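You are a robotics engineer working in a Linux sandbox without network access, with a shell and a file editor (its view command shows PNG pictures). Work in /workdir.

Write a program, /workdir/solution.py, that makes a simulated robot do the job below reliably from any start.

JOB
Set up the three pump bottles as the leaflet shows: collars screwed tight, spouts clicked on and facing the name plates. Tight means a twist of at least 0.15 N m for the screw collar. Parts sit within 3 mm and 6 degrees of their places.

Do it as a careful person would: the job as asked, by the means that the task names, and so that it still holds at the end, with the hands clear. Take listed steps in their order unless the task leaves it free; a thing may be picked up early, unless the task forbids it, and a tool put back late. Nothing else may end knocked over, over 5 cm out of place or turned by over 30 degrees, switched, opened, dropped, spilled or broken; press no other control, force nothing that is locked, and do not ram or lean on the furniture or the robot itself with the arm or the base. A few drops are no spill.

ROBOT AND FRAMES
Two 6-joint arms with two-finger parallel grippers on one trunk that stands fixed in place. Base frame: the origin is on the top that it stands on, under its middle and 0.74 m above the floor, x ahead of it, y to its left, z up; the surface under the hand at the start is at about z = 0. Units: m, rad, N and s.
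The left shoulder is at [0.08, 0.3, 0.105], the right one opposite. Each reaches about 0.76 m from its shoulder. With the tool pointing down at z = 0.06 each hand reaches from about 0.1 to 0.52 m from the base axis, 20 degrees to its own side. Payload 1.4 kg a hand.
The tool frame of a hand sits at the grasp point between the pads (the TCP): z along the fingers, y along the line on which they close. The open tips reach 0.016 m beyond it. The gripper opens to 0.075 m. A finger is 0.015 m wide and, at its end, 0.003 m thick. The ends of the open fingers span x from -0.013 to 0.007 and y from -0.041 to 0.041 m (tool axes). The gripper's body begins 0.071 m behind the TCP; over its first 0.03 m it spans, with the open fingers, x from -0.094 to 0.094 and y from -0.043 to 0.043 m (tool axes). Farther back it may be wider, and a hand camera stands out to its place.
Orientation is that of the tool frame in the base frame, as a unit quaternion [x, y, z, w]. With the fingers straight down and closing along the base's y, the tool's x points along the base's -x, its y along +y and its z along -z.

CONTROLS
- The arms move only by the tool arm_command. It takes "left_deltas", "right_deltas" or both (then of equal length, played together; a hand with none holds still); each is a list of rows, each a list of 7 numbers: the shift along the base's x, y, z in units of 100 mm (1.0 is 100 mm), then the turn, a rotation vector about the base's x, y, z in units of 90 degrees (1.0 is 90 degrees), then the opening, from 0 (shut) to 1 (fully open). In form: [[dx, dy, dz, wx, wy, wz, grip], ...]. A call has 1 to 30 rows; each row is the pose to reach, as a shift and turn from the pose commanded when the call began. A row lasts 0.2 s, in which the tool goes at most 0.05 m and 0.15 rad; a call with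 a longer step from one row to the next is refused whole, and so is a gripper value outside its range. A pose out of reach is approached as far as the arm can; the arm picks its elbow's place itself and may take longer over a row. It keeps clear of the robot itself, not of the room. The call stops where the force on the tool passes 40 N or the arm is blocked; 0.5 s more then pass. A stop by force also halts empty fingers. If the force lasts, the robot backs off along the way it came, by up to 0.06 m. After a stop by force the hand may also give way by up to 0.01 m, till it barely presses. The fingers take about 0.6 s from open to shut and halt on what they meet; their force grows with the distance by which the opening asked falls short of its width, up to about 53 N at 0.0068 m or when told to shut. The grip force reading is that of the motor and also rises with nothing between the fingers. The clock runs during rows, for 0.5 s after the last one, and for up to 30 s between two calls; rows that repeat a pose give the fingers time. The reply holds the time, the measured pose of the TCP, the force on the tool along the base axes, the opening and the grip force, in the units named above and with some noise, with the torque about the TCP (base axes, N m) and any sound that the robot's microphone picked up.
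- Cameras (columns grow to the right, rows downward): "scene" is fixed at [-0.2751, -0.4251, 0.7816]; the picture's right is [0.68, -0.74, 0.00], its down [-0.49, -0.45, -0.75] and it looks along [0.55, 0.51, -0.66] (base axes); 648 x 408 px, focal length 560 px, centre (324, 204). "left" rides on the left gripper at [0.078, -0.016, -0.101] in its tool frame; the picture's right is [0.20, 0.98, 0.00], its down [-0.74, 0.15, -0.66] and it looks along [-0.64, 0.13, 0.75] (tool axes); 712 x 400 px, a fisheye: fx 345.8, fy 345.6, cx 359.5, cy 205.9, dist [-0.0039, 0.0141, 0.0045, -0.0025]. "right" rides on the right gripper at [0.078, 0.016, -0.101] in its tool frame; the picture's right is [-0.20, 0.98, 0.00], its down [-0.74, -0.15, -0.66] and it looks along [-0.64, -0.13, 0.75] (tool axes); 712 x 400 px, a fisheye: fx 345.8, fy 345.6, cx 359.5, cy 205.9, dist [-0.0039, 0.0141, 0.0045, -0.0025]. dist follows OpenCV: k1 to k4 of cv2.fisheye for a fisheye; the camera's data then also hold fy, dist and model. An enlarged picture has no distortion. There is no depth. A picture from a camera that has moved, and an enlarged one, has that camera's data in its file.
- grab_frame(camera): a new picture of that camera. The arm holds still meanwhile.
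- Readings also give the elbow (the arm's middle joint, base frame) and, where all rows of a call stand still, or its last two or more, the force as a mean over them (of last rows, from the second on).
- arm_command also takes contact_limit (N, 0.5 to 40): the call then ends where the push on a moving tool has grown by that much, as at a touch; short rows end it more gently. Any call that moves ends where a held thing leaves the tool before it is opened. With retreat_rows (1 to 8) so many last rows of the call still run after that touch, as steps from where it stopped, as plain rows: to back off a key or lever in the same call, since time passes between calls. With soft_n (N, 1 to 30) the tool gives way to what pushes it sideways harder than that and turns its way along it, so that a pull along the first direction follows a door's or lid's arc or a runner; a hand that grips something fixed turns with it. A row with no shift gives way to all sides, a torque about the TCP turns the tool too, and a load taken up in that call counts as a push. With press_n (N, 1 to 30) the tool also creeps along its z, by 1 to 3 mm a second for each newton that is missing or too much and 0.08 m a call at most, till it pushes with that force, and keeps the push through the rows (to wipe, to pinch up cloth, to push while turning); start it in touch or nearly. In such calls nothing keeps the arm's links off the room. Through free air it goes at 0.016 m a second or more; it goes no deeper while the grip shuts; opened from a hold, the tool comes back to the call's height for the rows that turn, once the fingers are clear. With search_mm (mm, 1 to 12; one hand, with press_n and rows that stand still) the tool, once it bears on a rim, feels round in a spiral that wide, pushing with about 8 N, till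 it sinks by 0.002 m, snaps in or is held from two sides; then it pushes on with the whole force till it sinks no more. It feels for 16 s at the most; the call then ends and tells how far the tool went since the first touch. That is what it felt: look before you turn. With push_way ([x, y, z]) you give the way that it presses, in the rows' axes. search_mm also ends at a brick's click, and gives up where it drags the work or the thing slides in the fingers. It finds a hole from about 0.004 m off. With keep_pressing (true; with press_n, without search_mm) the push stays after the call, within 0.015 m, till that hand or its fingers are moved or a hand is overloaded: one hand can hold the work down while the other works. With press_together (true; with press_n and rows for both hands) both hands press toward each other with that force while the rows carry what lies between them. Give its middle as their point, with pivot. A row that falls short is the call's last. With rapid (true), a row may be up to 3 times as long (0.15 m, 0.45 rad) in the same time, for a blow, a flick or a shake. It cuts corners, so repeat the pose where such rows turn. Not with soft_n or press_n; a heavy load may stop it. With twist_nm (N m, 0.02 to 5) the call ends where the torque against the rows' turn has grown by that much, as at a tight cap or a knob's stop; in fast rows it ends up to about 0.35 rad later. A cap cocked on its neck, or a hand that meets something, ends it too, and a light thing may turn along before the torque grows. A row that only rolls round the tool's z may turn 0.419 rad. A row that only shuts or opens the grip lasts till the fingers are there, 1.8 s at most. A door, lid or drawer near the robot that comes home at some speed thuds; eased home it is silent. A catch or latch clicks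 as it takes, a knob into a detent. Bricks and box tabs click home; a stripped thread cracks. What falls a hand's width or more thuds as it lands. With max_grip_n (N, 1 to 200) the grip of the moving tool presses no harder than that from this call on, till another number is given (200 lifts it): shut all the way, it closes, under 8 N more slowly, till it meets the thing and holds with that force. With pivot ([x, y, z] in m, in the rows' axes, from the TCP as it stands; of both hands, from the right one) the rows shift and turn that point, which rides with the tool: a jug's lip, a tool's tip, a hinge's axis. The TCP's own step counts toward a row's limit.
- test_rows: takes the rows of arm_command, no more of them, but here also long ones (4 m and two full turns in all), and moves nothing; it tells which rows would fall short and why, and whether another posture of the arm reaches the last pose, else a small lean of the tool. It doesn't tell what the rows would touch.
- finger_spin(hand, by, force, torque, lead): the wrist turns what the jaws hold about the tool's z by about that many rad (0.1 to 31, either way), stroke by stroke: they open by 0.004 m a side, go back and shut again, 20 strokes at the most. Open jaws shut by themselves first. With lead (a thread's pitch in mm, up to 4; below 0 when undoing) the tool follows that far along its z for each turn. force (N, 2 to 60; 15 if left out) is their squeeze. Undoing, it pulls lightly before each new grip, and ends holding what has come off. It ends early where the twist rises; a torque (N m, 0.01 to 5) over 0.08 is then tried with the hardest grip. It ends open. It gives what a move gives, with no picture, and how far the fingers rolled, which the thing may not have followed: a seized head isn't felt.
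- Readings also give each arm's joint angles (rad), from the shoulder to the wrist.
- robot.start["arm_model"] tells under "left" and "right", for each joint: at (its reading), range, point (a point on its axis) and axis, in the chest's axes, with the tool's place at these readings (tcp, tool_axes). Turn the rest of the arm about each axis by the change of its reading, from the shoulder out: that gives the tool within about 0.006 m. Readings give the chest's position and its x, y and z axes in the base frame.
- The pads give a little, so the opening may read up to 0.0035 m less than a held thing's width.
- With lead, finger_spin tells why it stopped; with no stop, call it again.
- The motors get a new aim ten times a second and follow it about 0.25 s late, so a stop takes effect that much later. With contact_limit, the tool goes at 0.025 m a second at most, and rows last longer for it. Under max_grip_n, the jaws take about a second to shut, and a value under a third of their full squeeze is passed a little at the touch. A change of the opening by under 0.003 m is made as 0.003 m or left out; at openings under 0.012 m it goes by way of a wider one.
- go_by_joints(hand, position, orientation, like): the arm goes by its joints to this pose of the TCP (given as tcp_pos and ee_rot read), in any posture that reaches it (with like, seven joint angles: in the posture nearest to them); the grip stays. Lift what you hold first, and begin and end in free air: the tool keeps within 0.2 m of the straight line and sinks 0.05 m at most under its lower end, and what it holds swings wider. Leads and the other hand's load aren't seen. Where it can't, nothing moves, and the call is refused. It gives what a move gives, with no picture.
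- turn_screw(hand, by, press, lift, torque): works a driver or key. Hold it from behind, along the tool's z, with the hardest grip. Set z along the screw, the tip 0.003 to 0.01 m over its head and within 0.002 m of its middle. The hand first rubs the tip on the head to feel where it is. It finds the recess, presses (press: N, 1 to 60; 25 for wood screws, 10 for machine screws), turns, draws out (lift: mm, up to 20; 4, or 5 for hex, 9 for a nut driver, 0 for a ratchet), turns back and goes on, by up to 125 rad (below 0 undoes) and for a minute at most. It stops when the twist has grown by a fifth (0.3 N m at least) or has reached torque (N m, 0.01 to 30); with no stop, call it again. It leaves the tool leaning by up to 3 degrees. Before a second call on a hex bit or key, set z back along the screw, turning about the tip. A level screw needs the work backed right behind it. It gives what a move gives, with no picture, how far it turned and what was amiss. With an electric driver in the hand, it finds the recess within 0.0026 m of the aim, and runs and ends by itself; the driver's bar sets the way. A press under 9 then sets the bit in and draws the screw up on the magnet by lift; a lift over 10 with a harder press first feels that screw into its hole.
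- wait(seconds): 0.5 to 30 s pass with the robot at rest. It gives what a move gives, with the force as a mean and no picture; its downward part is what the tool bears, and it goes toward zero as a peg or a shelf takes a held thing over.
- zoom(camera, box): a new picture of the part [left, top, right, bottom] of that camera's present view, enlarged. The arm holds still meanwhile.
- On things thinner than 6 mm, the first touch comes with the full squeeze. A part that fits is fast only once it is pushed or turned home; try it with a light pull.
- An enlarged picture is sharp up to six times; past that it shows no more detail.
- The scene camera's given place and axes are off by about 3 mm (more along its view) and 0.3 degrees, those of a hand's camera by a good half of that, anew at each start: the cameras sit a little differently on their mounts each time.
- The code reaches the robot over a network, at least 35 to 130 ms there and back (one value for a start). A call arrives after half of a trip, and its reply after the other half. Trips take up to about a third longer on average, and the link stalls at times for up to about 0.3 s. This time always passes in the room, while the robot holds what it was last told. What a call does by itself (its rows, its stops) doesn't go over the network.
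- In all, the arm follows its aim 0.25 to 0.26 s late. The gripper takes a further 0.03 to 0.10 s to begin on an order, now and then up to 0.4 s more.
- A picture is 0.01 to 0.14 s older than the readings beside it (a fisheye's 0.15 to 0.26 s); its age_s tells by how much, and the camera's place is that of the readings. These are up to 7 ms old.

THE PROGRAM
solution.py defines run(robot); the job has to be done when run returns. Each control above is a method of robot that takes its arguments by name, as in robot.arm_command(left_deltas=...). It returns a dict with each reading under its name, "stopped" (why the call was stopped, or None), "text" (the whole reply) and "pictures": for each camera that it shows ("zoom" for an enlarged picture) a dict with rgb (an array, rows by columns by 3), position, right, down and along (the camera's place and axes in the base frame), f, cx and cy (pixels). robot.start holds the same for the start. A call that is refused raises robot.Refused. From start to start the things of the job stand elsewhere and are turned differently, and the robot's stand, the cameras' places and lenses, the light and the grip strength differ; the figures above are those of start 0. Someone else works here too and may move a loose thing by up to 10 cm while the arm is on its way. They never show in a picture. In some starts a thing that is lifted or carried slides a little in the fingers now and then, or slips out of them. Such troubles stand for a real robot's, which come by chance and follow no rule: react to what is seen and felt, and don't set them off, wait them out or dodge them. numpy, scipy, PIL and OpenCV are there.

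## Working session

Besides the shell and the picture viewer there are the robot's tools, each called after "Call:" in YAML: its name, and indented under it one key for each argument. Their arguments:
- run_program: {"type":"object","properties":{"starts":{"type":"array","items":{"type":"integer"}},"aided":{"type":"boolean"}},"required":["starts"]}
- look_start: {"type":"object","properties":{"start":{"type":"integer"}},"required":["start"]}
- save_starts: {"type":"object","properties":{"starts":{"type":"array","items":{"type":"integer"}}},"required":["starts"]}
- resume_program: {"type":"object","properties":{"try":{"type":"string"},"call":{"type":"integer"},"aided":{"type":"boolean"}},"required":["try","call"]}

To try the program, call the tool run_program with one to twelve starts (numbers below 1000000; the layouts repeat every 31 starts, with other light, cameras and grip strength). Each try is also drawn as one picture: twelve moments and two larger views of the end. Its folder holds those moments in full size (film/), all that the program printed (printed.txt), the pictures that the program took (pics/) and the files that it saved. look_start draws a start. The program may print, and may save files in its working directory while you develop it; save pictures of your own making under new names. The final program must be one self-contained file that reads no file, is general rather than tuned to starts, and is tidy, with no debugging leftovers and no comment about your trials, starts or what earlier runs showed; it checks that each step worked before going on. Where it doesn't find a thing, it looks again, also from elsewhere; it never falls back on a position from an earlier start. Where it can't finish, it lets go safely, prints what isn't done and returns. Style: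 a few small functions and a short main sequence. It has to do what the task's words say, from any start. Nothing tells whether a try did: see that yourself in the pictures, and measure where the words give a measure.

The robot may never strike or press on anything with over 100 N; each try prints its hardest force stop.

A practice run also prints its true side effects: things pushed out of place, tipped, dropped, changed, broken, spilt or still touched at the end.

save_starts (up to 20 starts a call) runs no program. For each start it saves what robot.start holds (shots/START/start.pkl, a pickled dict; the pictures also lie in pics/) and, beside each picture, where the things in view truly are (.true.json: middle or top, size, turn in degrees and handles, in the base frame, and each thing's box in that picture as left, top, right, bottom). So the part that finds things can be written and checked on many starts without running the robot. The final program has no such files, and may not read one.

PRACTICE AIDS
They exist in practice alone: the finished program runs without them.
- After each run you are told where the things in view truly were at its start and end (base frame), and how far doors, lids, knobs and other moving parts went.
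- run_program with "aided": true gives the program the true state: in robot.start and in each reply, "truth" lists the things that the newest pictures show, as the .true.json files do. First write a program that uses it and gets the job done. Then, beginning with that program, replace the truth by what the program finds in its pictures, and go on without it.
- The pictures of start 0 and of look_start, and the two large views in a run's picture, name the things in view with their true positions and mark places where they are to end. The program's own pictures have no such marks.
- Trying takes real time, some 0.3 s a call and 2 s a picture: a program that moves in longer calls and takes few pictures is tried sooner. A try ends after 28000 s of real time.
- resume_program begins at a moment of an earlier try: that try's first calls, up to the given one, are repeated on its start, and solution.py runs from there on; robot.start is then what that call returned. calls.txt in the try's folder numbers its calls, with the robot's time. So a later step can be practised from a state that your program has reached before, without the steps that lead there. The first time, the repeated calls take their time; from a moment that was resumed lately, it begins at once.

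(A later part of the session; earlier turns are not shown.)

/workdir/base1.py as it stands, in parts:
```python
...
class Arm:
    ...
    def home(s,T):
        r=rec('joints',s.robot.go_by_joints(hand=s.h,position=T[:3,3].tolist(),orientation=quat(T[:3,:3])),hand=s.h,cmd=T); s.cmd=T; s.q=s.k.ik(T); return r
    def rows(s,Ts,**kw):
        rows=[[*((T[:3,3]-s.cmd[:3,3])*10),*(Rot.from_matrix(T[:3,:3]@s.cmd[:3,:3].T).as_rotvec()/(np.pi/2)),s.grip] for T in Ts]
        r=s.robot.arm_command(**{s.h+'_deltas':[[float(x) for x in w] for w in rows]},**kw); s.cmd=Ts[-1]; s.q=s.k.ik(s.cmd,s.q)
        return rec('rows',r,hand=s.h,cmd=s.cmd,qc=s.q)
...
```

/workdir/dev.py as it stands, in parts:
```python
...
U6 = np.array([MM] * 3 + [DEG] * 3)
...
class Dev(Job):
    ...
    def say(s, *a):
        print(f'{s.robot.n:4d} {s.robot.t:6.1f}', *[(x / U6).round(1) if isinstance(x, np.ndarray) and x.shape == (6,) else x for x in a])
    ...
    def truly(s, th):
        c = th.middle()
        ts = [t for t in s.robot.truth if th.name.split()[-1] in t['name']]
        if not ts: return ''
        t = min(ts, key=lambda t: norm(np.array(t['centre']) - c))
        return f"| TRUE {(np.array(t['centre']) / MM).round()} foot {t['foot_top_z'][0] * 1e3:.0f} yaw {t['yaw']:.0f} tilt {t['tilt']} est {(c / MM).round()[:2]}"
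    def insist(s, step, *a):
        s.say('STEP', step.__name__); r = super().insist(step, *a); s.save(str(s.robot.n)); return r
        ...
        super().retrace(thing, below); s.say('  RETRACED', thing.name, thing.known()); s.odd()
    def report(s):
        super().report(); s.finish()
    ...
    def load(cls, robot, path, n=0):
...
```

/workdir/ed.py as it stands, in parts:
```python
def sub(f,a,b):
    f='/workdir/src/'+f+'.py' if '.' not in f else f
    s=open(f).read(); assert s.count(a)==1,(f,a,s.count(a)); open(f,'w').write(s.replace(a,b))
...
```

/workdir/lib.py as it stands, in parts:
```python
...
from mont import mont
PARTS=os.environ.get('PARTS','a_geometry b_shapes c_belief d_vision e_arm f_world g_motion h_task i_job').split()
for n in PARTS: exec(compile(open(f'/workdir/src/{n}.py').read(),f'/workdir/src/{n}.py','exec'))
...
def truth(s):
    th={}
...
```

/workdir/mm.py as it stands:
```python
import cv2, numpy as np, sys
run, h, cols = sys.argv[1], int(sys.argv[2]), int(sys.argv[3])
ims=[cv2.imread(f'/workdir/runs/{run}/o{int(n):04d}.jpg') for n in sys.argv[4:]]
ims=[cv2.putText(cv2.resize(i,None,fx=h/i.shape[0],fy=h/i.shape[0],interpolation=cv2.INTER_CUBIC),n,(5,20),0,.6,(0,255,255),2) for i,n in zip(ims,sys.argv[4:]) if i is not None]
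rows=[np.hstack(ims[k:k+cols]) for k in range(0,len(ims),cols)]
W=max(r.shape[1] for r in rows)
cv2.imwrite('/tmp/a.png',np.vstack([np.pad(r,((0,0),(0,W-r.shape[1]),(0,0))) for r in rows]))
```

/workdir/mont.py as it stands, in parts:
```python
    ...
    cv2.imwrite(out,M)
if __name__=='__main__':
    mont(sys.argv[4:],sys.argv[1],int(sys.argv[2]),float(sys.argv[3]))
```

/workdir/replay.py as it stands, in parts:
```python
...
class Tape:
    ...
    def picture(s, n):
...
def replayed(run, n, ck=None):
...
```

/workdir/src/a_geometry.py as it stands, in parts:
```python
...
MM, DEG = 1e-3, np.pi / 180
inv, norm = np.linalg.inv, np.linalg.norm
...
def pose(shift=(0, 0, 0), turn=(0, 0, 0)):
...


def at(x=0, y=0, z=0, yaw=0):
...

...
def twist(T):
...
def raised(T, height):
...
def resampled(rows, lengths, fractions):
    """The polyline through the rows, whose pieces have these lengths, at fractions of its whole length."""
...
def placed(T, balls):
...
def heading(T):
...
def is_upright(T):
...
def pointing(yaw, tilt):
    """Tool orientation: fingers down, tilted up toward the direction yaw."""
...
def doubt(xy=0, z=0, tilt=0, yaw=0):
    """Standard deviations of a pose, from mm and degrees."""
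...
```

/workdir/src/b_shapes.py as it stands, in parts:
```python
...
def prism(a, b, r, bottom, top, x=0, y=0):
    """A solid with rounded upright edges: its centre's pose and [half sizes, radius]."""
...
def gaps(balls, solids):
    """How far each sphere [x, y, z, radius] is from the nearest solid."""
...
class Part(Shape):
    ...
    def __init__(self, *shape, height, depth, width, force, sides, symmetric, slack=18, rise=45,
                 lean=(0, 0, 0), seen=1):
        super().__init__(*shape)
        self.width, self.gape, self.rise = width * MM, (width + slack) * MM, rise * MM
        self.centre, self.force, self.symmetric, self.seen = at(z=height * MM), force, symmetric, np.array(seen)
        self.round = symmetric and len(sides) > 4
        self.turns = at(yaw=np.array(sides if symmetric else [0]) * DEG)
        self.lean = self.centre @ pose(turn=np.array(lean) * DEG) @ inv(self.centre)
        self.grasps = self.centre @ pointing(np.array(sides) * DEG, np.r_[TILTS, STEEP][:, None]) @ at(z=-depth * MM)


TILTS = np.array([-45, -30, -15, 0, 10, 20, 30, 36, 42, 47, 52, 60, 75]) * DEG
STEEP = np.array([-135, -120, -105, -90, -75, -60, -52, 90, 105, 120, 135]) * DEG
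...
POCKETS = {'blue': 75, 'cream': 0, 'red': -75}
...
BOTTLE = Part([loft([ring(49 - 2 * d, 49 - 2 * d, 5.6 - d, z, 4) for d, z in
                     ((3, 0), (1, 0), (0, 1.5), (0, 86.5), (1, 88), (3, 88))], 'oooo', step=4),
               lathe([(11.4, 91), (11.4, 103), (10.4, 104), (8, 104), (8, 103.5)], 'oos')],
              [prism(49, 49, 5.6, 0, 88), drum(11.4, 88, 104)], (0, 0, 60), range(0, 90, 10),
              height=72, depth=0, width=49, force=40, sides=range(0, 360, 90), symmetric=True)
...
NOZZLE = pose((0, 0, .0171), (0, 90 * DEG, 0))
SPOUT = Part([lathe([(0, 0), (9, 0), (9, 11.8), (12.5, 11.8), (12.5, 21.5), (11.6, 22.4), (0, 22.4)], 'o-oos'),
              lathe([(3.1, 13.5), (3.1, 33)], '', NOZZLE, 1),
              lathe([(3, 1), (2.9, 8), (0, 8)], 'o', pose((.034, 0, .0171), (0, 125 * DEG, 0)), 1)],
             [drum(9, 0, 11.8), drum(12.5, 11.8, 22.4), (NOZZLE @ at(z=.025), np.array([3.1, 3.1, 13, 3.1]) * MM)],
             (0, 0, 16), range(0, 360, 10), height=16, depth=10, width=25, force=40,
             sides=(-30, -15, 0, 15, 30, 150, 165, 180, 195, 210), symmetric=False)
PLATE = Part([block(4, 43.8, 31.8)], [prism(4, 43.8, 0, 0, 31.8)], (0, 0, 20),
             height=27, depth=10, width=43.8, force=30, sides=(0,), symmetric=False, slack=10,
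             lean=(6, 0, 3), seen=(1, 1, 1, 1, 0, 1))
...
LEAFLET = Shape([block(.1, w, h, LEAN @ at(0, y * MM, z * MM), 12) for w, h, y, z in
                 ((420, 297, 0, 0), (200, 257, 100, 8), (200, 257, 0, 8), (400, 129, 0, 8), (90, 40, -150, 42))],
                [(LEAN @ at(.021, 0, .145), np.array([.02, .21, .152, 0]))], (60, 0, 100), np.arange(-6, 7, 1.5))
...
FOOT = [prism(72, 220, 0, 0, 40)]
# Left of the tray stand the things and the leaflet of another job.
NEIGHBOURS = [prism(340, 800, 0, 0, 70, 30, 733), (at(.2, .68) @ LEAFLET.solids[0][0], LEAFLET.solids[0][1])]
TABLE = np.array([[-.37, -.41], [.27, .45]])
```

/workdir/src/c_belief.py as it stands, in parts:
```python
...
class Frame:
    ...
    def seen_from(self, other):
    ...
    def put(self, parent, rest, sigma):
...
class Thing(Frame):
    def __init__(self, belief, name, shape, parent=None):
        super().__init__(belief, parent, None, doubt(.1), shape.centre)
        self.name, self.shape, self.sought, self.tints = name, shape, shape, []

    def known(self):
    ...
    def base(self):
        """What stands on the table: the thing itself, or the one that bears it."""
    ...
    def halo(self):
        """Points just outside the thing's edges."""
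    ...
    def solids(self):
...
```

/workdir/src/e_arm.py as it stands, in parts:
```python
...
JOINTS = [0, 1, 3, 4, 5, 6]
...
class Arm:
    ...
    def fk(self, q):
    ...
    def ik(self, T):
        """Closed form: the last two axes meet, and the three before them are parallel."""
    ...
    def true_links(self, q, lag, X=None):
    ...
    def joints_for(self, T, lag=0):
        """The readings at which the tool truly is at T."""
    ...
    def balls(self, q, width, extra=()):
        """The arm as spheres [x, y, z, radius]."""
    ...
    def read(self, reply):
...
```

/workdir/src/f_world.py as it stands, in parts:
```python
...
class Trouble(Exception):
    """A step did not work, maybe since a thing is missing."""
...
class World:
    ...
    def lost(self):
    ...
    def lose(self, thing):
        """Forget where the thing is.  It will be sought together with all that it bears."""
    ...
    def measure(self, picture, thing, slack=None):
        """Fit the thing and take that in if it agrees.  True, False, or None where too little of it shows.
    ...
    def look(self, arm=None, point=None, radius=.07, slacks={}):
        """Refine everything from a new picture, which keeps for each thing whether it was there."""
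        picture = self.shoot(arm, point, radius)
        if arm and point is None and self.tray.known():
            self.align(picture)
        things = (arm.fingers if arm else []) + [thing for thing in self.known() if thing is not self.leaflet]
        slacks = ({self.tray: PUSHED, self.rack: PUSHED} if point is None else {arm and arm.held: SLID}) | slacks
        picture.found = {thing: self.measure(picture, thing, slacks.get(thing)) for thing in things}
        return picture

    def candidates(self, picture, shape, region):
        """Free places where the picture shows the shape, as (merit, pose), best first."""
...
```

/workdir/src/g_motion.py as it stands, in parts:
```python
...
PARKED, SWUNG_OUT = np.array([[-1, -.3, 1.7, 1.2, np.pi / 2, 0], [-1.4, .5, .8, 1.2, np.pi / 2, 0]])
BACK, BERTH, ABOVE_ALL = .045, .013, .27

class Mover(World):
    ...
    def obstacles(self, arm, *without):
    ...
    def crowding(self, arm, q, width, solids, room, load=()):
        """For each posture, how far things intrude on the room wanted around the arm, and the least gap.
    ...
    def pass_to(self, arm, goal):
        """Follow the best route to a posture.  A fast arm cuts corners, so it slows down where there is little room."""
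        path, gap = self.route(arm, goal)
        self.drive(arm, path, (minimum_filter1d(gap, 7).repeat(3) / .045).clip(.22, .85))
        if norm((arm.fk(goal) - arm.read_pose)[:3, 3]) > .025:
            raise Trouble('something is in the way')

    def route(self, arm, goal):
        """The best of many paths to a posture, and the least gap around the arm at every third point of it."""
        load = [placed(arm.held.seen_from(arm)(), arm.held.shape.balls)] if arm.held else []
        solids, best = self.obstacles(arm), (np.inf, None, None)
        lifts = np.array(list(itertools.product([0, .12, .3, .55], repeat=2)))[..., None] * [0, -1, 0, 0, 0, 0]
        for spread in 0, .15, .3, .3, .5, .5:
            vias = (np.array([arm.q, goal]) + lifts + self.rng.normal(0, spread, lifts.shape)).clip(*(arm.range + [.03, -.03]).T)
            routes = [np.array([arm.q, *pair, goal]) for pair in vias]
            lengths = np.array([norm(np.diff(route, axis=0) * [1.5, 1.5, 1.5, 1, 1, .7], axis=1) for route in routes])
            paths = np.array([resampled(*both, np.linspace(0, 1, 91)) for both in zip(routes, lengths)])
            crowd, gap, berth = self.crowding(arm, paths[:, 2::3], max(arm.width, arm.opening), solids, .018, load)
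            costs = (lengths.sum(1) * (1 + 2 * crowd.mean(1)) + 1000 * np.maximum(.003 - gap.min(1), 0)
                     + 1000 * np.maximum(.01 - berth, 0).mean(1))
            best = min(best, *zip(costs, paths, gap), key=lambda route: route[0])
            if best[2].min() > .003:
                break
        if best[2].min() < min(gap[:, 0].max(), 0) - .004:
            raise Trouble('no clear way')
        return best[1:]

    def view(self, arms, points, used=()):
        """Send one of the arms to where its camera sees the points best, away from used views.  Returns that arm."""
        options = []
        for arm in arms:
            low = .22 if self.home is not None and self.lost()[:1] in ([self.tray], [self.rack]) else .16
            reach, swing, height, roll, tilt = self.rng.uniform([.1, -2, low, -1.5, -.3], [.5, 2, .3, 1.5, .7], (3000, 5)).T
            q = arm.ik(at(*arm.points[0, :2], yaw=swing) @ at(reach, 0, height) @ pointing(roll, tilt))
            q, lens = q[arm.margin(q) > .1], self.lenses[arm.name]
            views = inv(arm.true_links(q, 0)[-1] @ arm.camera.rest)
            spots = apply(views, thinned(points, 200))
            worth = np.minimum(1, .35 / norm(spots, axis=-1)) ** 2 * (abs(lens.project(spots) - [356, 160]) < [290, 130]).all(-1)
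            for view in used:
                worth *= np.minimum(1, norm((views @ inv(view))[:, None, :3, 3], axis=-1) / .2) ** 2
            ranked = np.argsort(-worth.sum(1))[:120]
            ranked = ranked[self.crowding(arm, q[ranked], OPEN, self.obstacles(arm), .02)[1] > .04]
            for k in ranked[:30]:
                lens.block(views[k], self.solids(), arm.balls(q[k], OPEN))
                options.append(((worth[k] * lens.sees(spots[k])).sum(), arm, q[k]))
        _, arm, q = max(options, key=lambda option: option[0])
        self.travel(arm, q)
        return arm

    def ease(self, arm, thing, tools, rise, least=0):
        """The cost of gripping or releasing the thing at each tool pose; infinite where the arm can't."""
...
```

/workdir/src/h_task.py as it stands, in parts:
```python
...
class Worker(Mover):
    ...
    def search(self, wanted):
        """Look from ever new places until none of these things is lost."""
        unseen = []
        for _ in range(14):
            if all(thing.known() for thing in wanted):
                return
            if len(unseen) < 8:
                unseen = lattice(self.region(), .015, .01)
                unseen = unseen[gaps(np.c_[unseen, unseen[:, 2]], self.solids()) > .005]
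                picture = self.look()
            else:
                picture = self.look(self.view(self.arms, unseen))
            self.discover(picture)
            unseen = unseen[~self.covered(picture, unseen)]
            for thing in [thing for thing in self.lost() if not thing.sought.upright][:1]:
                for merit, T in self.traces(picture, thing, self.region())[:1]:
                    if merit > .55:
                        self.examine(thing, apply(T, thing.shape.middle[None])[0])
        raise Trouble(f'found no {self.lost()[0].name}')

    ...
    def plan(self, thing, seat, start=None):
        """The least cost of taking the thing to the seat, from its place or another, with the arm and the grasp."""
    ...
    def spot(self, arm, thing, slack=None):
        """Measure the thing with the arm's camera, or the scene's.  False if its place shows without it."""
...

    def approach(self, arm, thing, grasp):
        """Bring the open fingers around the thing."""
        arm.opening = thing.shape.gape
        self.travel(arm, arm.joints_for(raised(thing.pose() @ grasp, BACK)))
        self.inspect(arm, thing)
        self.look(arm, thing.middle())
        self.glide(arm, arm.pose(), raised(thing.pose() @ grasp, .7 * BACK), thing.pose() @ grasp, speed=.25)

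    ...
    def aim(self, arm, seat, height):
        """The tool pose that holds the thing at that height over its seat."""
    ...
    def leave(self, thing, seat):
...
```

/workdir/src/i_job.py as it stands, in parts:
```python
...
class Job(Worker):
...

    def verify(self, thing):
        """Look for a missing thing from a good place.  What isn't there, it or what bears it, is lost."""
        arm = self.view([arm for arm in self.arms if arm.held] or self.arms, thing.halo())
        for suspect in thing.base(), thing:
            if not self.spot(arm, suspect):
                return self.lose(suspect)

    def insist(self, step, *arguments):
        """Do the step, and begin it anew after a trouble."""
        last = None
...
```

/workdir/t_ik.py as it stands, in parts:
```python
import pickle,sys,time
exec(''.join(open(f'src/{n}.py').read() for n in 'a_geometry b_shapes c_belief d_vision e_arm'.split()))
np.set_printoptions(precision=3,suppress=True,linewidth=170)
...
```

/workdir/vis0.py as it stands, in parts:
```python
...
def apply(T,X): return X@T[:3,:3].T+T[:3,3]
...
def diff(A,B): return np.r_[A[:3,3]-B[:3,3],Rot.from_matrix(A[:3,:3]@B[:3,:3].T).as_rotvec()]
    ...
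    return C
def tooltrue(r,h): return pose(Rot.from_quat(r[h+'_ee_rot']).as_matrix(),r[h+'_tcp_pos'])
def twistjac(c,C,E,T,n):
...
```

View /tmp/a.png

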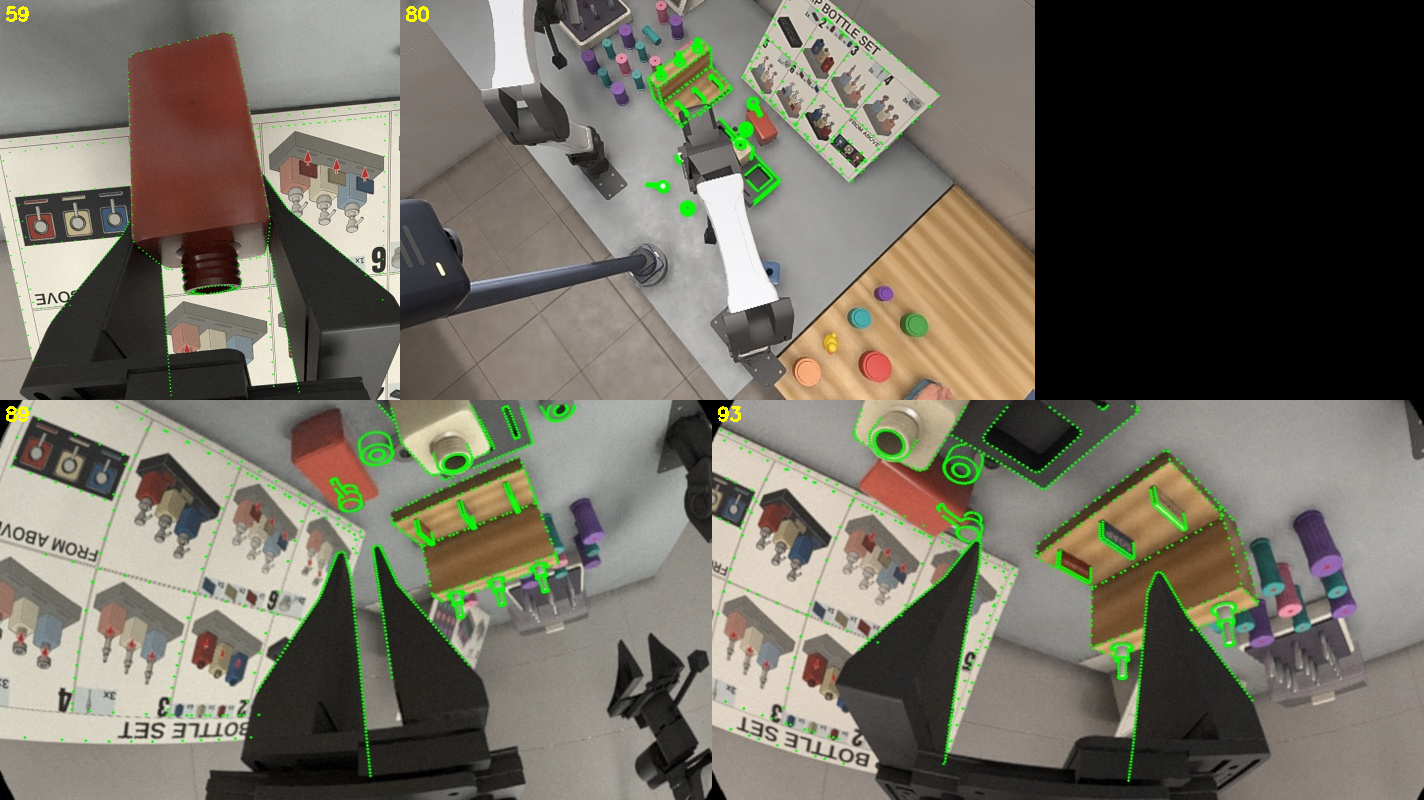

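```bash
cd /workdir && cat > t_route.py <<'E'
from replay import *
w = replayed('045_start65', 495)
L = w.robot.r.L
arm = w.arms[1]
plate = max(w.plates, key=lambda p: p.pose()[0,3])
print([ (k[0] is SPOUT, k[1]) for k in w.seated][-3:], [s.pose()[:3,3]*1e3 for s in w.spouts])
for c in POCKETS:
    if (SPOUT,c) not in w.seated:
        s=[s for s in w.spouts if s not in w.seated.values()][0]; w.leave(s, w.seat(SPOUT,c)); w.seated[SPOUT,c]=s
seat = w.seat(PLATE,'red')
w.arms[0].q = w.arms[0].command = PARKED
cost, a, grasp = w.plan(plate, seat); print(cost, a.name, np.arccos(-grasp[2,2])/DEG)
arm.read(L[583][3]); arm.command = arm.q; arm.opening=0
arm.held = plate; plate.put(arm, inv(grasp), doubt(.1))
goal = arm.joints_for(w.aim(arm, seat, seat.clear)); print(goal/DEG)
for seed in range(3):
    w.rng=np.random.default_rng(seed); t=time.time()
    path, gap = w.route(arm, goal)
    print(round(time.time()-t,2), (gap*1e3).round().astype(int))
print(((arm.true_links(path[2::3],0)[-1] @ inv(grasp))[:, :3, 3]*1e3).round()[-10:])
E
python3 t_route.py; cat src/a_geometry.py | sed -n 1,94p
```

```text
[(False, 'blue'), (True, 'red'), (True, 'cream')] [array([ 80.37, 116.9 ,   0.04]), array([ 347.72, -216.25,  138.47]), array([ 349.16, -141.39,  138.18])]
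4.611792509867229 right 47.0
[ 31.2  -38.57 148.08  24.8  110.74  25.6 ]
0.16 [31 41 43 44 44 45 50 44 42 42 44 41 39 40 40 42 44 41 36 29 24 21 20 18 10 12 16 17 18 17]
0.16 [31 41 43 44 44 45 50 44 42 42 44 41 39 40 40 42 44 41 36 29 24 21 20 18 10 12 16 17 18 17]
0.16 [31 41 43 44 44 45 50 44 42 42 44 41 39 40 40 42 44 41 36 29 24 21 20 18 10 12 16 17 18 17]
[[ 305. -197.  188.]
 [ 300. -205.  183.]
 [ 295. -212.  176.]
 [ 293. -217.  168.]
 [ 297. -215.  150.]
 [ 300. -213.  131.]
 [ 301. -212.  112.]
 [ 302. -212.   93.]
 [ 300. -213.   74.]
 [ 298. -215.   55.]]
"""Set up three pump bottles in their tray, in the leaflet's order.

The arms are soft and their readings are off by degrees, so the program keeps one Kalman filter over
the cameras, the arms' errors and every part.  It is fed by fitting the parts' edges to pictures.
"""
import collections
import contextlib
import copy
import itertools
from functools import partial

import cv2
import numpy as np
from scipy.ndimage import minimum_filter1d
from scipy.spatial.transform import Rotation

MM, DEG = 1e-3, np.pi / 180
inv, norm = np.linalg.inv, np.linalg.norm


# ---------------------------------------------------------------- poses (4 x 4, or stacks of them)

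def pose(shift=(0, 0, 0), turn=(0, 0, 0)):
    shift, turn = np.broadcast_arrays(np.array(shift, float), np.array(turn, float))
    T = np.zeros(shift.shape[:-1] + (4, 4))
    T[..., :3, :3] = Rotation.from_rotvec(turn.reshape(-1, 3).copy()).as_matrix().reshape(T[..., :3, :3].shape)
    T[..., :3, 3], T[..., 3, 3] = shift, 1
    return T


def at(x=0, y=0, z=0, yaw=0):
    x, y, z, yaw = np.broadcast_arrays(x, y, z, yaw)
    return pose(np.stack([x, y, z], -1), yaw[..., None] * [0, 0, 1])


def moved(d):
    return pose(d[..., :3], d[..., 3:])


def twist(T):
    turn = Rotation.from_matrix(T[..., :3, :3].reshape(-1, 3, 3)).as_rotvec()
    return np.concatenate([T[..., :3, 3], turn.reshape(T.shape[:-2] + (3,))], -1)


def raised(T, height):
    return at(z=height) @ T


def line(poses):
    """Closely spaced poses on the straight lines through these."""
    return np.vstack([a @ moved(np.linspace(0, 1, 16)[:, None] * twist(inv(a) @ b)) for a, b in zip(poses, poses[1:])])


def resampled(rows, lengths, fractions):
    """The polyline through the rows, whose pieces have these lengths, at fractions of its whole length."""
    marks = np.r_[0, np.cumsum(lengths + 1e-9)]
    return np.array([np.interp(fractions * marks[-1], marks, column) for column in rows.T]).T


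def apply(T, points):
    return points @ T[..., :3, :3].swapaxes(-1, -2) + T[..., None, :3, 3]


def placed(T, balls):
    centres = apply(T, balls[:, :3])
    return np.concatenate([centres, np.broadcast_to(balls[:, 3:], centres.shape[:-1] + (1,))], -1)


def lattice(region, step, z=0):
    return np.array(list(itertools.product(*[np.arange(low, high, step) for low, high in zip(*region)], [z])))


def unit(v):
    return v / np.maximum(norm(v, axis=-1, keepdims=True), 1e-12)


def heading(T):
    return np.arctan2(T[..., 1, 0], T[..., 0, 0])


def is_upright(T):
    return T[2, 2] > .9


def pointing(yaw, tilt):
    """Tool orientation: fingers down, tilted up toward the direction yaw."""
    return at(yaw=yaw) @ pose(turn=(np.pi - np.asarray(tilt))[..., None] * [0, 1, 0])


def doubt(xy=0, z=0, tilt=0, yaw=0):
    """Standard deviations of a pose, from mm and degrees."""
    return np.array([xy * MM, xy * MM, z * MM, tilt * DEG, tilt * DEG, yaw * DEG])
```

```bash
cd /workdir && cat > t_cmd.py <<'E'
from replay import *
def commands(L, arm):
    T=None; out={}
    for n in sorted(L):
        _, name, k, r = L[n]
        if name=='go_by_joints' and k['hand']==arm.name: T=arm.fk(PARKED)
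        elif name=='arm_command' and arm.name+'_deltas' in k and T is not None:
            rows=np.array(k[arm.name+'_deltas']); Ts=[]
            for row in rows:
                U=T.copy(); U[:3,3]+=row[:3]/10; U[:3,:3]=Rotation.from_rotvec(row[3:6]*90*DEG).as_matrix()@T[:3,:3]; Ts.append(U)
            out[n]=np.array(Ts); T=Ts[-1]
            if r['stopped']: T=pose(r[arm.name+'_tcp_pos'], Rotation.from_quat(r[arm.name+'_ee_rot']).as_rotvec())
    return out
if __name__=='__main__':
  for run,ns in ('045_start43',(466,467,468,471)),('045_start38',(596,597,598,601)),('045_start65',(548,549)):
    w = replayed(run, 22); L=w.robot.r.L; arm=w.arms[1]; C=commands(L,arm)
    for n in ns:
        _, name, k, r = L[n]
        if n in C: print(run,n,len(C[n]),'cmd',(arm.ik(C[n][-1])/DEG).round(1),'read',(np.array(r['right_joint angles'])[JOINTS]/DEG).round(1), r['right_ft_force'], r['time'])
        else: print(run,n,name,list(k))
E
python3 t_cmd.py
```

```text
Traceback (most recent call last):
  File "/workdir/t_cmd.py", line 16, in <module>
    w = replayed(run, 22); L=w.robot.r.L; arm=w.arms[1]; C=commands(L,arm)
  File "/workdir/replay.py", line 25, in replayed
    return Dev.load(Tape(run, n), f'/workdir/runs/{run}/ck_{ck or n}.pkl', n)
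           ~~~~~~~~^^^^^^^^^^^^^^^^^^^^^^^^^^^^^^^^^^^^^^^^^^^^^^^^^^^^^^^^^^
  File "/workdir/dev.py", line 111, in load
    st = pickle.load(open(path, 'rb')); spy = Spy(robot); spy.start = st['start']; spy.n = n; s = cls(spy); frames = [None] + s.things + s.arms
                     ~~~~^^^^^^^^^^^^
FileNotFoundError: [Errno 2] No such file or directory: '/workdir/runs/045_start43/ck_22.pkl'
```

```bash
cd /workdir && python3 - <<'E'
s=open('replay.py').read()
s=s.replace("    return Dev.load(Tape(run, n), f'/workdir/runs/{run}/ck_{ck or n}.pkl', n)","    cks = sorted(int(os.path.basename(f)[3:-4]) for f in glob.glob(f'/workdir/runs/{run}/ck_*.pkl')); ck = ck or max([c for c in cks if c <= n] or cks[:1])\n    return Dev.load(Tape(run, n), f'/workdir/runs/{run}/ck_{ck}.pkl', n)")
open('replay.py','w').write(s)
E
python3 t_cmd.py
```

```text
045_start43 466 19 cmd [-53.6  -9.8  99.2  68.3  89.1  -2.8] read [-53.7 -13.  102.9  64.7  89.1  -2. ] [4.3, -2.1, 3.7] 940.9
045_start43 467 go_by_joints ['hand', 'position', 'orientation']
045_start43 468 15 cmd [ -2.5   8.7 113.5  72.4  88.4   5.6] read [ -2.9   7.9 113.   71.4  89.    5.1] [0.2, -1.9, 2.7] 945.4
045_start43 471 9 cmd [ -3.7  12.  120.3  60.4  89.9   4.3] read [ -3.4  11.3 119.8  61.1  89.2   4.7] [-0.3, 0.9, 3.5] 948.7
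045_start38 596 24 cmd [-52.9 -10.   99.3  67.7  89.8  -2. ] read [-52.9 -12.4 102.1  64.6  89.4  -1.2] [3.7, -2.5, 4.5] 1150.1
045_start38 597 go_by_joints ['hand', 'position', 'orientation']
045_start38 598 30 cmd [ 72.2  28.5  85.   33.9 129.3  60.1] read [ 72.   27.   86.8  33.7 128.3  59.6] [-1.9, -7.6, -1.0] 1157.6
045_start38 601 9 cmd [ 72.2  31.3  93.   25.  129.3  58.8] read [ 72.1  30.1  92.2  25.9 128.5  59.4] [-0.3, -0.5, 2.8] 1161.5
045_start65 548 16 cmd [ 44.8 -51.1 144.5  20.3 114.1  36.8] read [ 44.1 -51.  143.8  21.  113.4  37.1] [-1.1, -0.6, 0.8] 1054.1
045_start65 549 15 cmd [ 44.8 -27.4 144.5  20.5 114.   36.8] read [ 44.5 -27.7 145.   20.4 113.4  37.2] [-1.6, -4.0, -2.1] 1057.7
```

```bash
cd /workdir && cat ed.py && python3 - <<'E'
from ed import *
sub('g_motion', """        if norm((arm.fk(goal) - arm.read_pose)[:3, 3]) > .025:
""", """        if norm((arm.fk(goal) - arm.read_pose)[:3, 3]) > .025 and not arm.adrift:
""")
s=open('src/g_motion.py').read()
a=s.index("    def route(self, arm, goal):"); b=s.index("    def view(self, arms")
new='''    def judge(self, arm, paths):
        """The cost of each path's closeness to things, and the least gap around the arm at every third point of it.

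        The gap is to widen soon after the start, and to narrow only just before the goal."""
        load = [placed(arm.held.seen_from(arm)(), arm.held.shape.balls)] if arm.held else []
        crowd, gap, berth = self.crowding(arm, paths[:, ::3], max(arm.width, arm.opening), self.obstacles(arm), .018, load)
        tools = arm.fk(paths[:, ::3])[..., :3, 3]
        wanted = np.minimum(*(gap[:, [k]] + .4 * norm(tools - tools[:, [k]], axis=-1) for k in (0, -1))).clip(None, ROOM)
        return crowd.mean(1), (wanted - gap).max(1) + 3 * np.maximum(.01 - berth, 0).mean(1), gap

    def route(self, arm, goal):
        """The best of many paths to a posture, each by way of two others, and the gaps along it."""
        lifts = np.array(list(itertools.product([0, .12, .3, .55], repeat=2)))[..., None] * [0, -1, 0, 0, 0, 0]
        options = []
        for spread in 0, .2, .1, .4, .15, .4, .2, .1, .6, .2, .1, .05:
            centres = options[0][2] if 0 < spread < .3 else np.array([arm.q, goal]) + lifts
            vias = self.rng.normal(centres, spread, lifts.shape).clip(*(arm.range + [.03, -.03]).T)
            routes = [np.array([arm.q, *pair, goal]) for pair in vias]
            lengths = norm(np.diff(routes, axis=1) * [1.5, 1.5, 1.5, 1, 1, .7], axis=2)
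            paths = np.array([resampled(*both, np.linspace(0, 1, 91)) for both in zip(routes, lengths)])
            crowd, lack, gap = self.judge(arm, paths)
            costs = lengths.sum(1) * (1 + 2 * crowd) + 400 * lack + 1000 * np.maximum(.003 - gap.min(1), 0)
            options = sorted([*options, *zip(costs, lack, vias, paths, gap)], key=lambda option: option[0])
            _, lack, _, path, gap = options[0]
            if lack < .003:
                break
        if gap.min() < min(gap[0], 0) - .004:
            raise Trouble('no clear way')
        return path, gap

'''
s=s[:a]+new+s[b:]
s=s.replace("BACK, BERTH, ABOVE_ALL = .045, .013, .27","BACK, BERTH, ROOM, ABOVE_ALL = .045, .013, .022, .27")
s=s.replace("(minimum_filter1d(gap, 7).repeat(3) / .045)","(minimum_filter1d(gap[1:], 7).repeat(3) / .045)")
open('src/g_motion.py','w').write(s)
E
python3 - <<'E'
s=open('/workdir/t_route.py').read()
s=s.replace("goal = arm.joints_for(w.aim(arm, seat, seat.clear)); print(goal/DEG)","""goal = np.array([27,-44.7,153,19,104,21])*DEG
plate.put(arm, inv(arm.true_links(goal,0)[-1]) @ seat.pose(seat.clear), doubt(.1)); print(twist(grasp@plate.rest)/U6)""")
open('/workdir/t_route.py','w').write(s)
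E
python3 t_route.py; cp src/g_motion.py /tmp/g_new.py; cp old/src_045/g_motion.py src/; python3 t_route.py | sed -n 4,5p;  cp /tmp/g_new.py src/g_motion.py
```

```text
def sub(f,a,b):
    f='/workdir/src/'+f+'.py' if '.' not in f else f
    s=open(f).read(); assert s.count(a)==1,(f,a,s.count(a)); open(f,'w').write(s.replace(a,b))
def between(f,a,b,new):
    f='/workdir/src/'+f+'.py' if '.' not in f else f
    s=open(f).read(); assert s.count(a)==1,(f,a,s.count(a)); i=s.index(a); j=s.index(b,i+1) if b else len(s); open(f,'w').write(s[:i]+new+s[j:])
[(False, 'blue'), (True, 'red'), (True, 'cream')] [array([ 80.37, 116.9 ,   0.04]), array([ 347.72, -216.25,  138.47]), array([ 349.16, -141.39,  138.18])]
4.611792509867229 right 47.0
[-4.62 -2.31 -0.32 -4.07  3.98 -3.68]
2.01 [28 28 32 44 56 63 68 79 89 79 71 63 57 53 51 51 48 40 36 35 34 36 42 35 31 30 31 32 26 19 14]
0.35 [ 28  40  62  83 114 147 146 144 142 139 135 132 127 122 117 111  95  78  65  56  54  60  49  38  33  33  33  33  32  23  14]
0.93 [ 28  28  99 144 146 147 147 147 146 144 142 139 135 131 126 120 114 108 102  95  81  52  33  20  33  27  28  24  21  19  14]
[[ 312. -202.  232.]
 [ 305. -223.  202.]
 [ 298. -244.  171.]
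 [ 290. -263.  141.]
 [ 285. -276.  115.]
 [ 289. -263.  104.]
 [ 293. -250.   93.]
 [ 296. -239.   81.]
 [ 299. -227.   68.]
 [ 301. -217.   55.]]
0.16 [32 44 43 44 42 45 47 44 43 45 47 44 44 45 46 48 49 45 40 33 28 25 23 22 12 11 14 17 14 13]
0.15 [32 44 43 44 42 45 47 44 43 45 47 44 44 45 46 48 49 45 40 33 28 25 23 22 12 11 14 17 14 13]
```

```bash
cd /workdir && cat > /tmp/t.py <<'E'
exec(open('/workdir/t_route.py').read().split('for seed')[0])
from t_cmd import commands
C=commands(L,arm)
q=arm.ik(np.vstack([C[585][-4:],C[586][:12]])) - np.array([-.3,.7,.85,-.75,-.6,-.6])*DEG
T=arm.true_links(q,0)[-1]
sp=w.seated[SPOUT,'red']; print('nozzle tip', apply(sp.pose(), np.array([[.040,0,.017]]))*1e3)
load=[placed(plate.rest, PLATE.balls)]
B=arm.balls(q,.0437,load)
for k in range(len(q)):
    best=min((gaps(B[k,5:],th.solids()).min(), th.name, int(gaps(B[k,5:],th.solids()).argmin())+5, (th.pose()[:2,3]*1e3).round().tolist()) for th in w.known() if th is not plate)
    print((arm.fk(q[k])[:3,3]*1e3).round(), (T[k,:3,3]*1e3).round(), 'foot',((T[k]@plate.rest)[:3,3]*1e3).round(), round(best[0]*1e3), best[1:], B.shape[1], len(PLATE.balls))
E
PYTHONPATH=/workdir python3 /tmp/t.py; python3 mm.py 045_start65 400 2 581 584 589 591
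```

```text
Traceback (most recent call last):
  File "/tmp/t.py", line 1, in <module>
    exec(open('/workdir/t_route.py').read().split('for seed')[0])
    ~~~~^^^^^^^^^^^^^^^^^^^^^^^^^^^^^^^^^^^^^^^^^^^^^^^^^^^^^^^^^
  File "<string>", line 1, in <module>
  File "/workdir/replay.py", line 3, in <module>
    from lib import *
  File "/workdir/lib.py", line 2, in <module>
    from mont import mont
  File "/workdir/mont.py", line 1, in <module>
    import sys, cv2, numpy as np
ModuleNotFoundError: No module named 'cv2'
```

View /tmp/a.png

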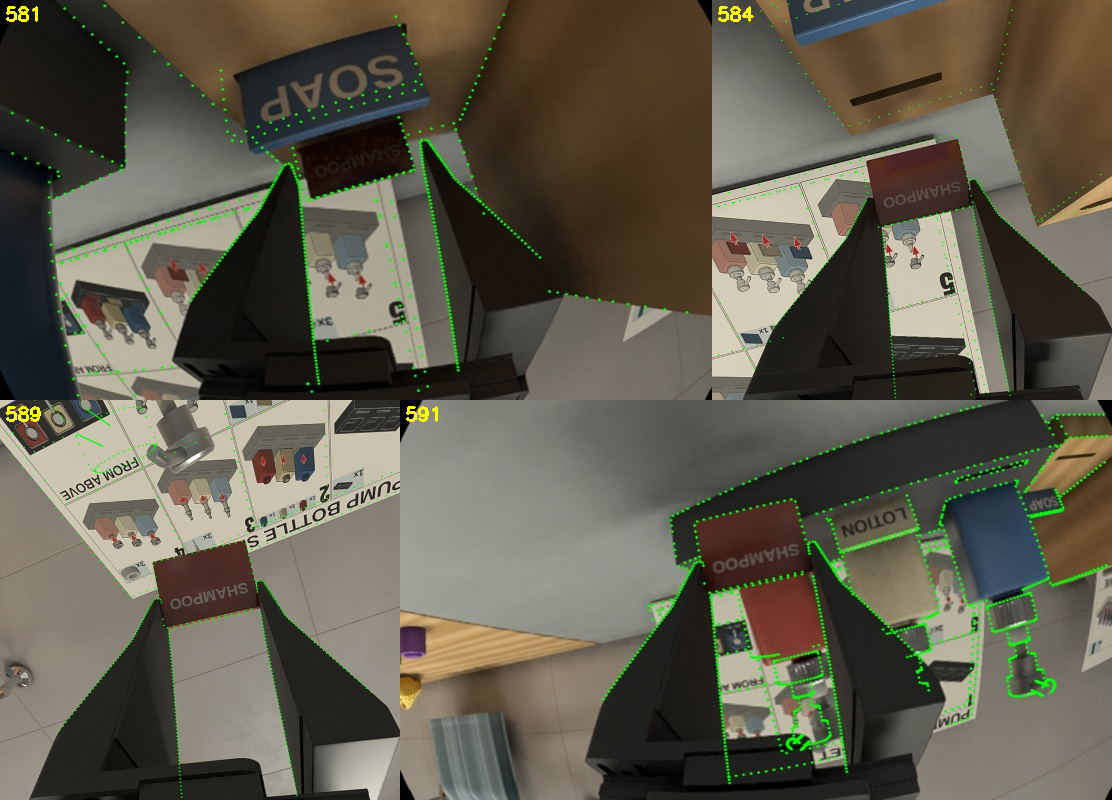

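```bash
cd /workdir && cp /tmp/t.py t_tmp.py && python3 t_tmp.py
```

```text
[(False, 'blue'), (True, 'red'), (True, 'cream')] [array([ 80.37, 116.9 ,   0.04]), array([ 347.72, -216.25,  138.47]), array([ 349.16, -141.39,  138.18])]
4.611792509867229 right 47.0
[-4.62 -2.31 -0.32 -4.07  3.98 -3.68]
nozzle tip [[ 307.93 -215.42  155.93]]
[ 271. -216.  234.] [ 273. -220.  215.] foot [ 292. -211.  189.] 32 ('spout', 154, [348.0, -216.0]) 179 30
[ 267. -222.  225.] [ 268. -226.  206.] foot [ 289. -218.  180.] 29 ('spout', 159, [348.0, -216.0]) 179 30
[ 273. -220.  211.] [ 274. -224.  193.] foot [ 293. -216.  165.] 17 ('spout', 159, [348.0, -216.0]) 179 30
[ 276. -218.  203.] [ 277. -222.  185.] foot [ 295. -215.  157.] 13 ('spout', 159, [348.0, -216.0]) 179 30
[ 279. -216.  195.] [ 279. -221.  177.] foot [ 297. -215.  148.] 11 ('spout', 159, [348.0, -216.0]) 179 30
[ 282. -215.  186.] [ 282. -220.  169.] foot [ 298. -214.  140.] 12 ('spout', 165, [348.0, -216.0]) 179 30
[ 285. -213.  178.] [ 284. -219.  162.] foot [ 299. -213.  131.] 13 ('spout', 166, [348.0, -216.0]) 179 30
[ 287. -212.  170.] [ 286. -218.  154.] foot [ 300. -213.  123.] 14 ('spout', 168, [348.0, -216.0]) 179 30
[ 289. -211.  161.] [ 288. -217.  146.] foot [ 301. -213.  114.] 16 ('spout', 168, [348.0, -216.0]) 179 30
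[ 291. -210.  153.] [ 289. -217.  138.] foot [ 301. -213.  106.] 21 ('spout', 168, [348.0, -216.0]) 179 30
[ 292. -209.  144.] [ 290. -216.  129.] foot [ 301. -213.   97.] 19 ('bottle', 149, [348.0, -216.0]) 179 30
[ 293. -209.  136.] [ 291. -216.  121.] foot [ 301. -213.   88.] 19 ('bottle', 149, [348.0, -216.0]) 179 30
[ 294. -208.  127.] [ 291. -215.  113.] foot [ 300. -213.   80.] 17 ('bottle', 96, [348.0, -216.0]) 179 30
[ 295. -208.  118.] [ 292. -215.  105.] foot [ 299. -214.   71.] 14 ('bottle', 96, [348.0, -216.0]) 179 30
[ 295. -208.  107.] [ 292. -215.   95.] foot [ 298. -214.   61.] 14 ('bottle', 96, [348.0, -216.0]) 179 30
[ 295. -208.  100.] [ 291. -216.   88.] foot [ 297. -215.   54.] 15 ('bottle', 96, [348.0, -216.0]) 179 30
```

```bash
cd /workdir && python3 - <<'E'
from lib import *
import collections
acc=collections.defaultdict(list)
for s in range(20):
    try: th=truth(s)
    except Exception: continue
    ref=[t for t in th if 'caddy' in t['name'] or 'tray' in t['name']]
    if not ref: continue
    c=np.array(ref[0]['centre'])
    for t in th:
        d=np.array(t['centre'])-c
        if d[1]<-.38: acc[t['name']].append((round(t['centre'][0]*1e3),round(d[1]*1e3),round(t['foot_top_z'][1]*1e3), t.get('size')))
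for k,v in acc.items(): print(k,len(v),sorted(set(map(str,v)))[:3])
E
```

```text
(no output)
```

```bash
cd /workdir && python3 - <<'E'
from lib import *
import collections
for s in (0,3,13):
    th=truth(s)
    print(s, sorted({(round(t['centre'][1]*1e3),round(t['centre'][0]*1e3),round(t['foot_top_z'][1]*1e3),t['name']) for t in th if not any(k in t['name'] for k in ('roller','pump','collar','plate','bottle'))}))
E
```

```text
0 [(278, 312, 98, 'drying rack')]
3 []
13 []
```

```bash
cd /workdir && ls shots; python3 - <<'E'
import pickle, numpy as np
for run in ('045_start65','045_start37','045_start44'):
    L=pickle.load(open(f'runs/{run}/log.pkl','rb')); S={}
    for n,name,k,r in L:
        for t in r.get('truth') or []:
            if not any(k in t['name'] for k in ('roller','pump','collar','plate','bottle')): S[t['name']]=(round(t['centre'][0]*1e3),round(t['centre'][1]*1e3),round(t['foot_top_z'][1]*1e3))
    print(run, sorted(S.items(), key=lambda kv: kv[1][1]))
E
```

```text
0
1
10
11
12
13
14
15
16
17
18
19
2
3
4
5
6
7
8
9
045_start65 [('red bath cup', (250, -720, 33)), ('teal bath cup', (300, -625, 33)), ('orange bath cup', (125, -625, 33)), ('toy duck', (210, -620, 41)), ('drying rack', (389, 61, 98))]
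045_start37 [('red bath cup', (250, -520, 33)), ('leaflet', (634, 50, 265)), ('drying rack', (334, 294, 98))]
045_start44 [('teal bath cup', (300, -825, 33)), ('orange bath cup', (125, -825, 33)), ('leaflet', (624, -345, 265)), ('drying rack', (382, -131, 98)), ('clear lid', (350, 580, 98))]
```

```bash
cd /workdir && python3 - <<'E'
from ed import *
sub('b_shapes', """# Left of the tray stand the things and the leaflet of another job.
NEIGHBOURS = [prism(340, 800, 0, 0, 70, 30, 733), (at(.2, .68) @ LEAFLET.solids[0][0], LEAFLET.solids[0][1])]
""", """# Beside the tray's part of the table stand the things of other jobs, on the left with their leaflet.
NEIGHBOURS = [prism(340, 800, 0, 0, 70, 30, 733), prism(500, 800, 0, 0, 45, -50, -850),
              (at(.2, .68) @ LEAFLET.solids[0][0], LEAFLET.solids[0][1])]
""")
sub('b_shapes', "(NOZZLE @ at(z=.025), np.array([3.1, 3.1, 13, 3.1]) * MM)", "(NOZZLE @ at(z=.026), np.array([3.1, 3.1, 14, 3.1]) * MM)")
sub('g_motion', "for spread in 0, .2, .1, .4, .15, .4, .2, .1, .6, .2, .1, .05:", "for spread in 0, .2, .1, .05, .35, .2, .1, .05, .5, .2, .1, .05:")
sub('g_motion', "            if lack < .003:\n", "            if lack < .003 and spread < .1:\n")
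E
python3 t_route.py | sed -n 4,7p
```

```text
0.71 [28 32 38 49 63 67 64 58 56 57 57 58 53 47 40 34 29 25 23 23 21 20 23 30 32 30 29 24 20 17 14]
0.67 [ 28  30  61  81 104 131 147 146 145 143 141 139 136 126 113 101  85  69  52  38  32  33  40  42  48  38  36  36  31  23  14]
1.5 [ 28  34  80 108 146 147 147 145 143 141 138 135 131 127 122 117 112 106 100  93  87  80  59  35  29  28  28  29  24  22  14]
[[ 235. -131.  237.]
```

```bash
cd /workdir && python3 - <<'E'
from ed import *
sub('b_shapes', "(NOZZLE @ at(z=.026), np.array([3.1, 3.1, 14, 3.1]) * MM)", "(NOZZLE @ at(z=.025), np.array([3.1, 3.1, 13, 3.1]) * MM)")
sub('g_motion', ".045, .013, .022, .27", ".045, .013, .026, .27")
E
cat > t_tmp.py <<'E'
from replay import *
w = replayed('045_start47', 102)
b=[b for b in w.bottles if not is_upright(b.pose())][0]; T=b.pose(); print(T[:3]*[1,1,1,1e3])
def show():
    for name,leans in ('yaw',lambda a: pose((T@BOTTLE.centre)[:3,3])@at(yaw=a)@pose(-(T@BOTTLE.centre)[:3,3])@T),('roll',lambda a: raised(T@at(yaw=a),.02*abs(a))),('slide',lambda a: T@at(z=-abs(a)*.1)):
        print(name,[[round(w.ease(arm,b,leans(a*DEG)@BOTTLE.grasps,BOTTLE.rise).min(),1) for arm in w.arms] for a in (-25,-15,0,15,25)])
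show()
c=min(w.collars,key=lambda c:norm(c.pose()[:2,3]-[.431,.114])); c.rest=at(-.024,.017)@c.rest
s=min(w.spouts,key=lambda c:norm(c.pose()[:2,3]-[.494,.143])); s.rest=at(.487,.147,0,heading(s.rest)+23*DEG); print(heading(s.rest)/DEG)
show()
c.rest=at(0,1)@c.rest; s.rest=at(0,1)@s.rest; show()
E
python3 t_tmp.py | sed 's/np.float64//g'
```

```text
[[ -0.    -0.98   0.21 453.21]
 [  0.01   0.21   0.98  41.45]
 [ -1.     0.01   0.01  25.86]]
yaw [[(1.4), (inf)], [(inf), (inf)], [(inf), (inf)], [(inf), (inf)], [(inf), (inf)]]
roll [[(inf), (inf)], [(inf), (inf)], [(inf), (inf)], [(inf), (inf)], [(inf), (inf)]]
slide [[(1.0), (2.1)], [(1.8), (inf)], [(inf), (inf)], [(1.8), (inf)], [(1.0), (2.1)]]
-79.06352479054286
yaw [[(1.0), (inf)], [(1.2), (inf)], [(1.1), (3.2)], [(1.7), (4.4)], [(1.9), (inf)]]
roll [[(1.2), (2.5)], [(0.9), (2.3)], [(1.1), (3.2)], [(inf), (inf)], [(inf), (inf)]]
slide [[(1.0), (2.1)], [(1.0), (2.7)], [(1.1), (3.2)], [(1.0), (2.7)], [(1.0), (2.1)]]
yaw [[(1.0), (inf)], [(1.2), (inf)], [(0.9), (2.7)], [(0.9), (3.8)], [(0.9), (inf)]]
roll [[(1.2), (2.5)], [(0.9), (2.3)], [(0.9), (2.7)], [(inf), (inf)], [(inf), (inf)]]
slide [[(1.0), (2.1)], [(1.0), (2.7)], [(0.9), (2.7)], [(1.0), (2.7)], [(1.0), (2.1)]]
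```

```bash
cd /workdir && python3 - <<'E'
from ed import *
sub('b_shapes', """        self.grasps = self.centre @ pointing(np.array(sides) * DEG, np.r_[TILTS, STEEP][:, None]) @ at(z=-depth * MM)
""", """        grasps = self.centre @ pointing(np.array(sides) * DEG, np.r_[TILTS, STEEP][:, None]) @ at(z=-depth * MM)
        self.grasps = np.vstack([grasps, raised(grasps[len(TILTS):], -.028)])
""")
sub('b_shapes', """TILTS = np.array(""", """# The hand's tilts against a part's axis.  The steep ones are for what lies, and also grip nearer to its foot.
TILTS = np.array(""")
sub('c_belief', """        self.name, self.shape, self.sought, self.tints = name, shape, shape, []
""", """        self.name, self.shape, self.sought, self.tints, self.misses = name, shape, shape, [], 0
""")
sub('f_world', """        picture.found = {thing: self.measure(picture, thing, slacks.get(thing)) for thing in things}
""", """        picture.found = {thing: self.measure(picture, thing, slacks.get(thing)) for thing in things}
        for thing, verdict in picture.found.items():
            thing.misses = 0 if verdict else thing.misses + (verdict is False)
""")
s=open('src/i_job.py').read()
a=s.index("    def verify(self, thing):"); b=s.index("    def insist(")
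open('src/i_job.py','w').write(s[:a]+s[b:])
sub('h_task', """    def approach(self, arm, thing, grasp):""", '''    def verify(self, thing):
        """Look for a missing thing from a good place.  What isn't there, it or what bears it, is lost."""
        arm = self.view([arm for arm in self.arms if arm.held] or self.arms, thing.halo())
        for suspect in thing.base(), thing:
            there, suspect.misses = self.spot(arm, suspect), 0
            if not there:
                return self.lose(suspect)

    def approach(self, arm, thing, grasp):''')
sub('h_task', """        \"\"\"Look from ever new places until none of these things is lost.\"\"\"
        unseen = []
        for _ in range(14):
""", """        \"\"\"Look from ever new places until none of these things is lost, or keeps failing to show.\"\"\"
        unseen = []
        for _ in range(14):
            for thing in self.known():
                if thing.misses > 2 and thing.parent is None:
                    self.verify(thing)
""")
sub('dev.py', "    def report(s):", """    def verify(s, thing):
        s.say('  VERIFY', thing.name, thing.misses, s.truly(thing)); super().verify(thing); s.say('  VERIFIED', thing.known())
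    def route(s, arm, goal):
        t = time.process_time(); path, gap = super().route(arm, goal); lack = s.judge(arm, path[None])[1][0]
        if lack > .005: s.say('  TIGHT ROUTE', round(lack / MM), f'{time.process_time() - t:.1f}s', ' '.join(f'{g / MM:.0f}' for g in gap.clip(-.009, .099)))
        return path, gap
    def report(s):""")
E
cat show.sh; cat x23.py
```

```text
#!/bin/bash
# show.sh run [from] [count]
grep -v '   look\|identify\|CHECKPOINT\|^$' /workdir/runs/$1/printed.txt | sed 's/  */ /g; s/; the commanded pose is now the measured one//' | cut -c1-190 | awk -v a=${2:-0} '$1+0>=a{p=1} p' | head -${3:-150}
# deliberate drops, to practise the recovery
class Dropper(Dev):
    armed = None; dropped = []
    def carry(s, arm, seat):
        k = sum(t.shape is arm.held.shape for t in s.dropped)
        n = sum(key[0] is arm.held.shape for key in s.seated)
        if arm.held not in s.dropped and seat.parent and seat.parent is not s.rack and (arm.held.shape is PUMP or n > 0): s.armed = arm.held
        return super().carry(arm, seat)
    def send(s, arm, commands, **o):
        if s.armed and arm.held is s.armed and len(commands) > 6:
            s.dropped.append(s.armed); s.armed = None; commands = commands[:30]
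            r = np.random.default_rng(s.robot.n); k = r.integers(1, len(commands) - 4); commands = commands[:k + 3]
            start, T = arm.fk(arm.command), arm.fk(commands)
            g = np.where(np.arange(len(T)) >= k, min((arm.width + .012) / OPEN, 1), 0)
            rows = np.c_[(T - start)[:, :3, 3] * 10, twist(T @ inv(start))[:, 3:] / (90 * DEG), g].tolist()
            s.take_in(s.ask('arm_command', **{arm.name + '_deltas': rows})); arm.command = commands[-1]
            s.say('DROPPED', arm.held.name, 'row', k, (T[k, :3, 3] / MM).round())
            s.glide(arm, arm.pose(), arm.pose()) if 0 else None
            arm.opening, arm.width = arm.width, 0
            raise Trouble('the held thing left the tool')
        super().send(arm, commands, **o)
    def relax(s, arm):
        if arm.width == 0: arm.width = arm.opening
        super().relax(arm)
    def assemble(s, things):
        if things in (s.bottles, s.pumps): super().assemble(things)
Job = Dropper
_job = run
def run(robot):
    try: _job(Spy(robot))
    except Exception:
        traceback.print_exc(file=sys.stdout); pickle.dump(Spy.log, open('log.pkl', 'wb'))
    print('-' + ' ' * 3000 + '-')
```

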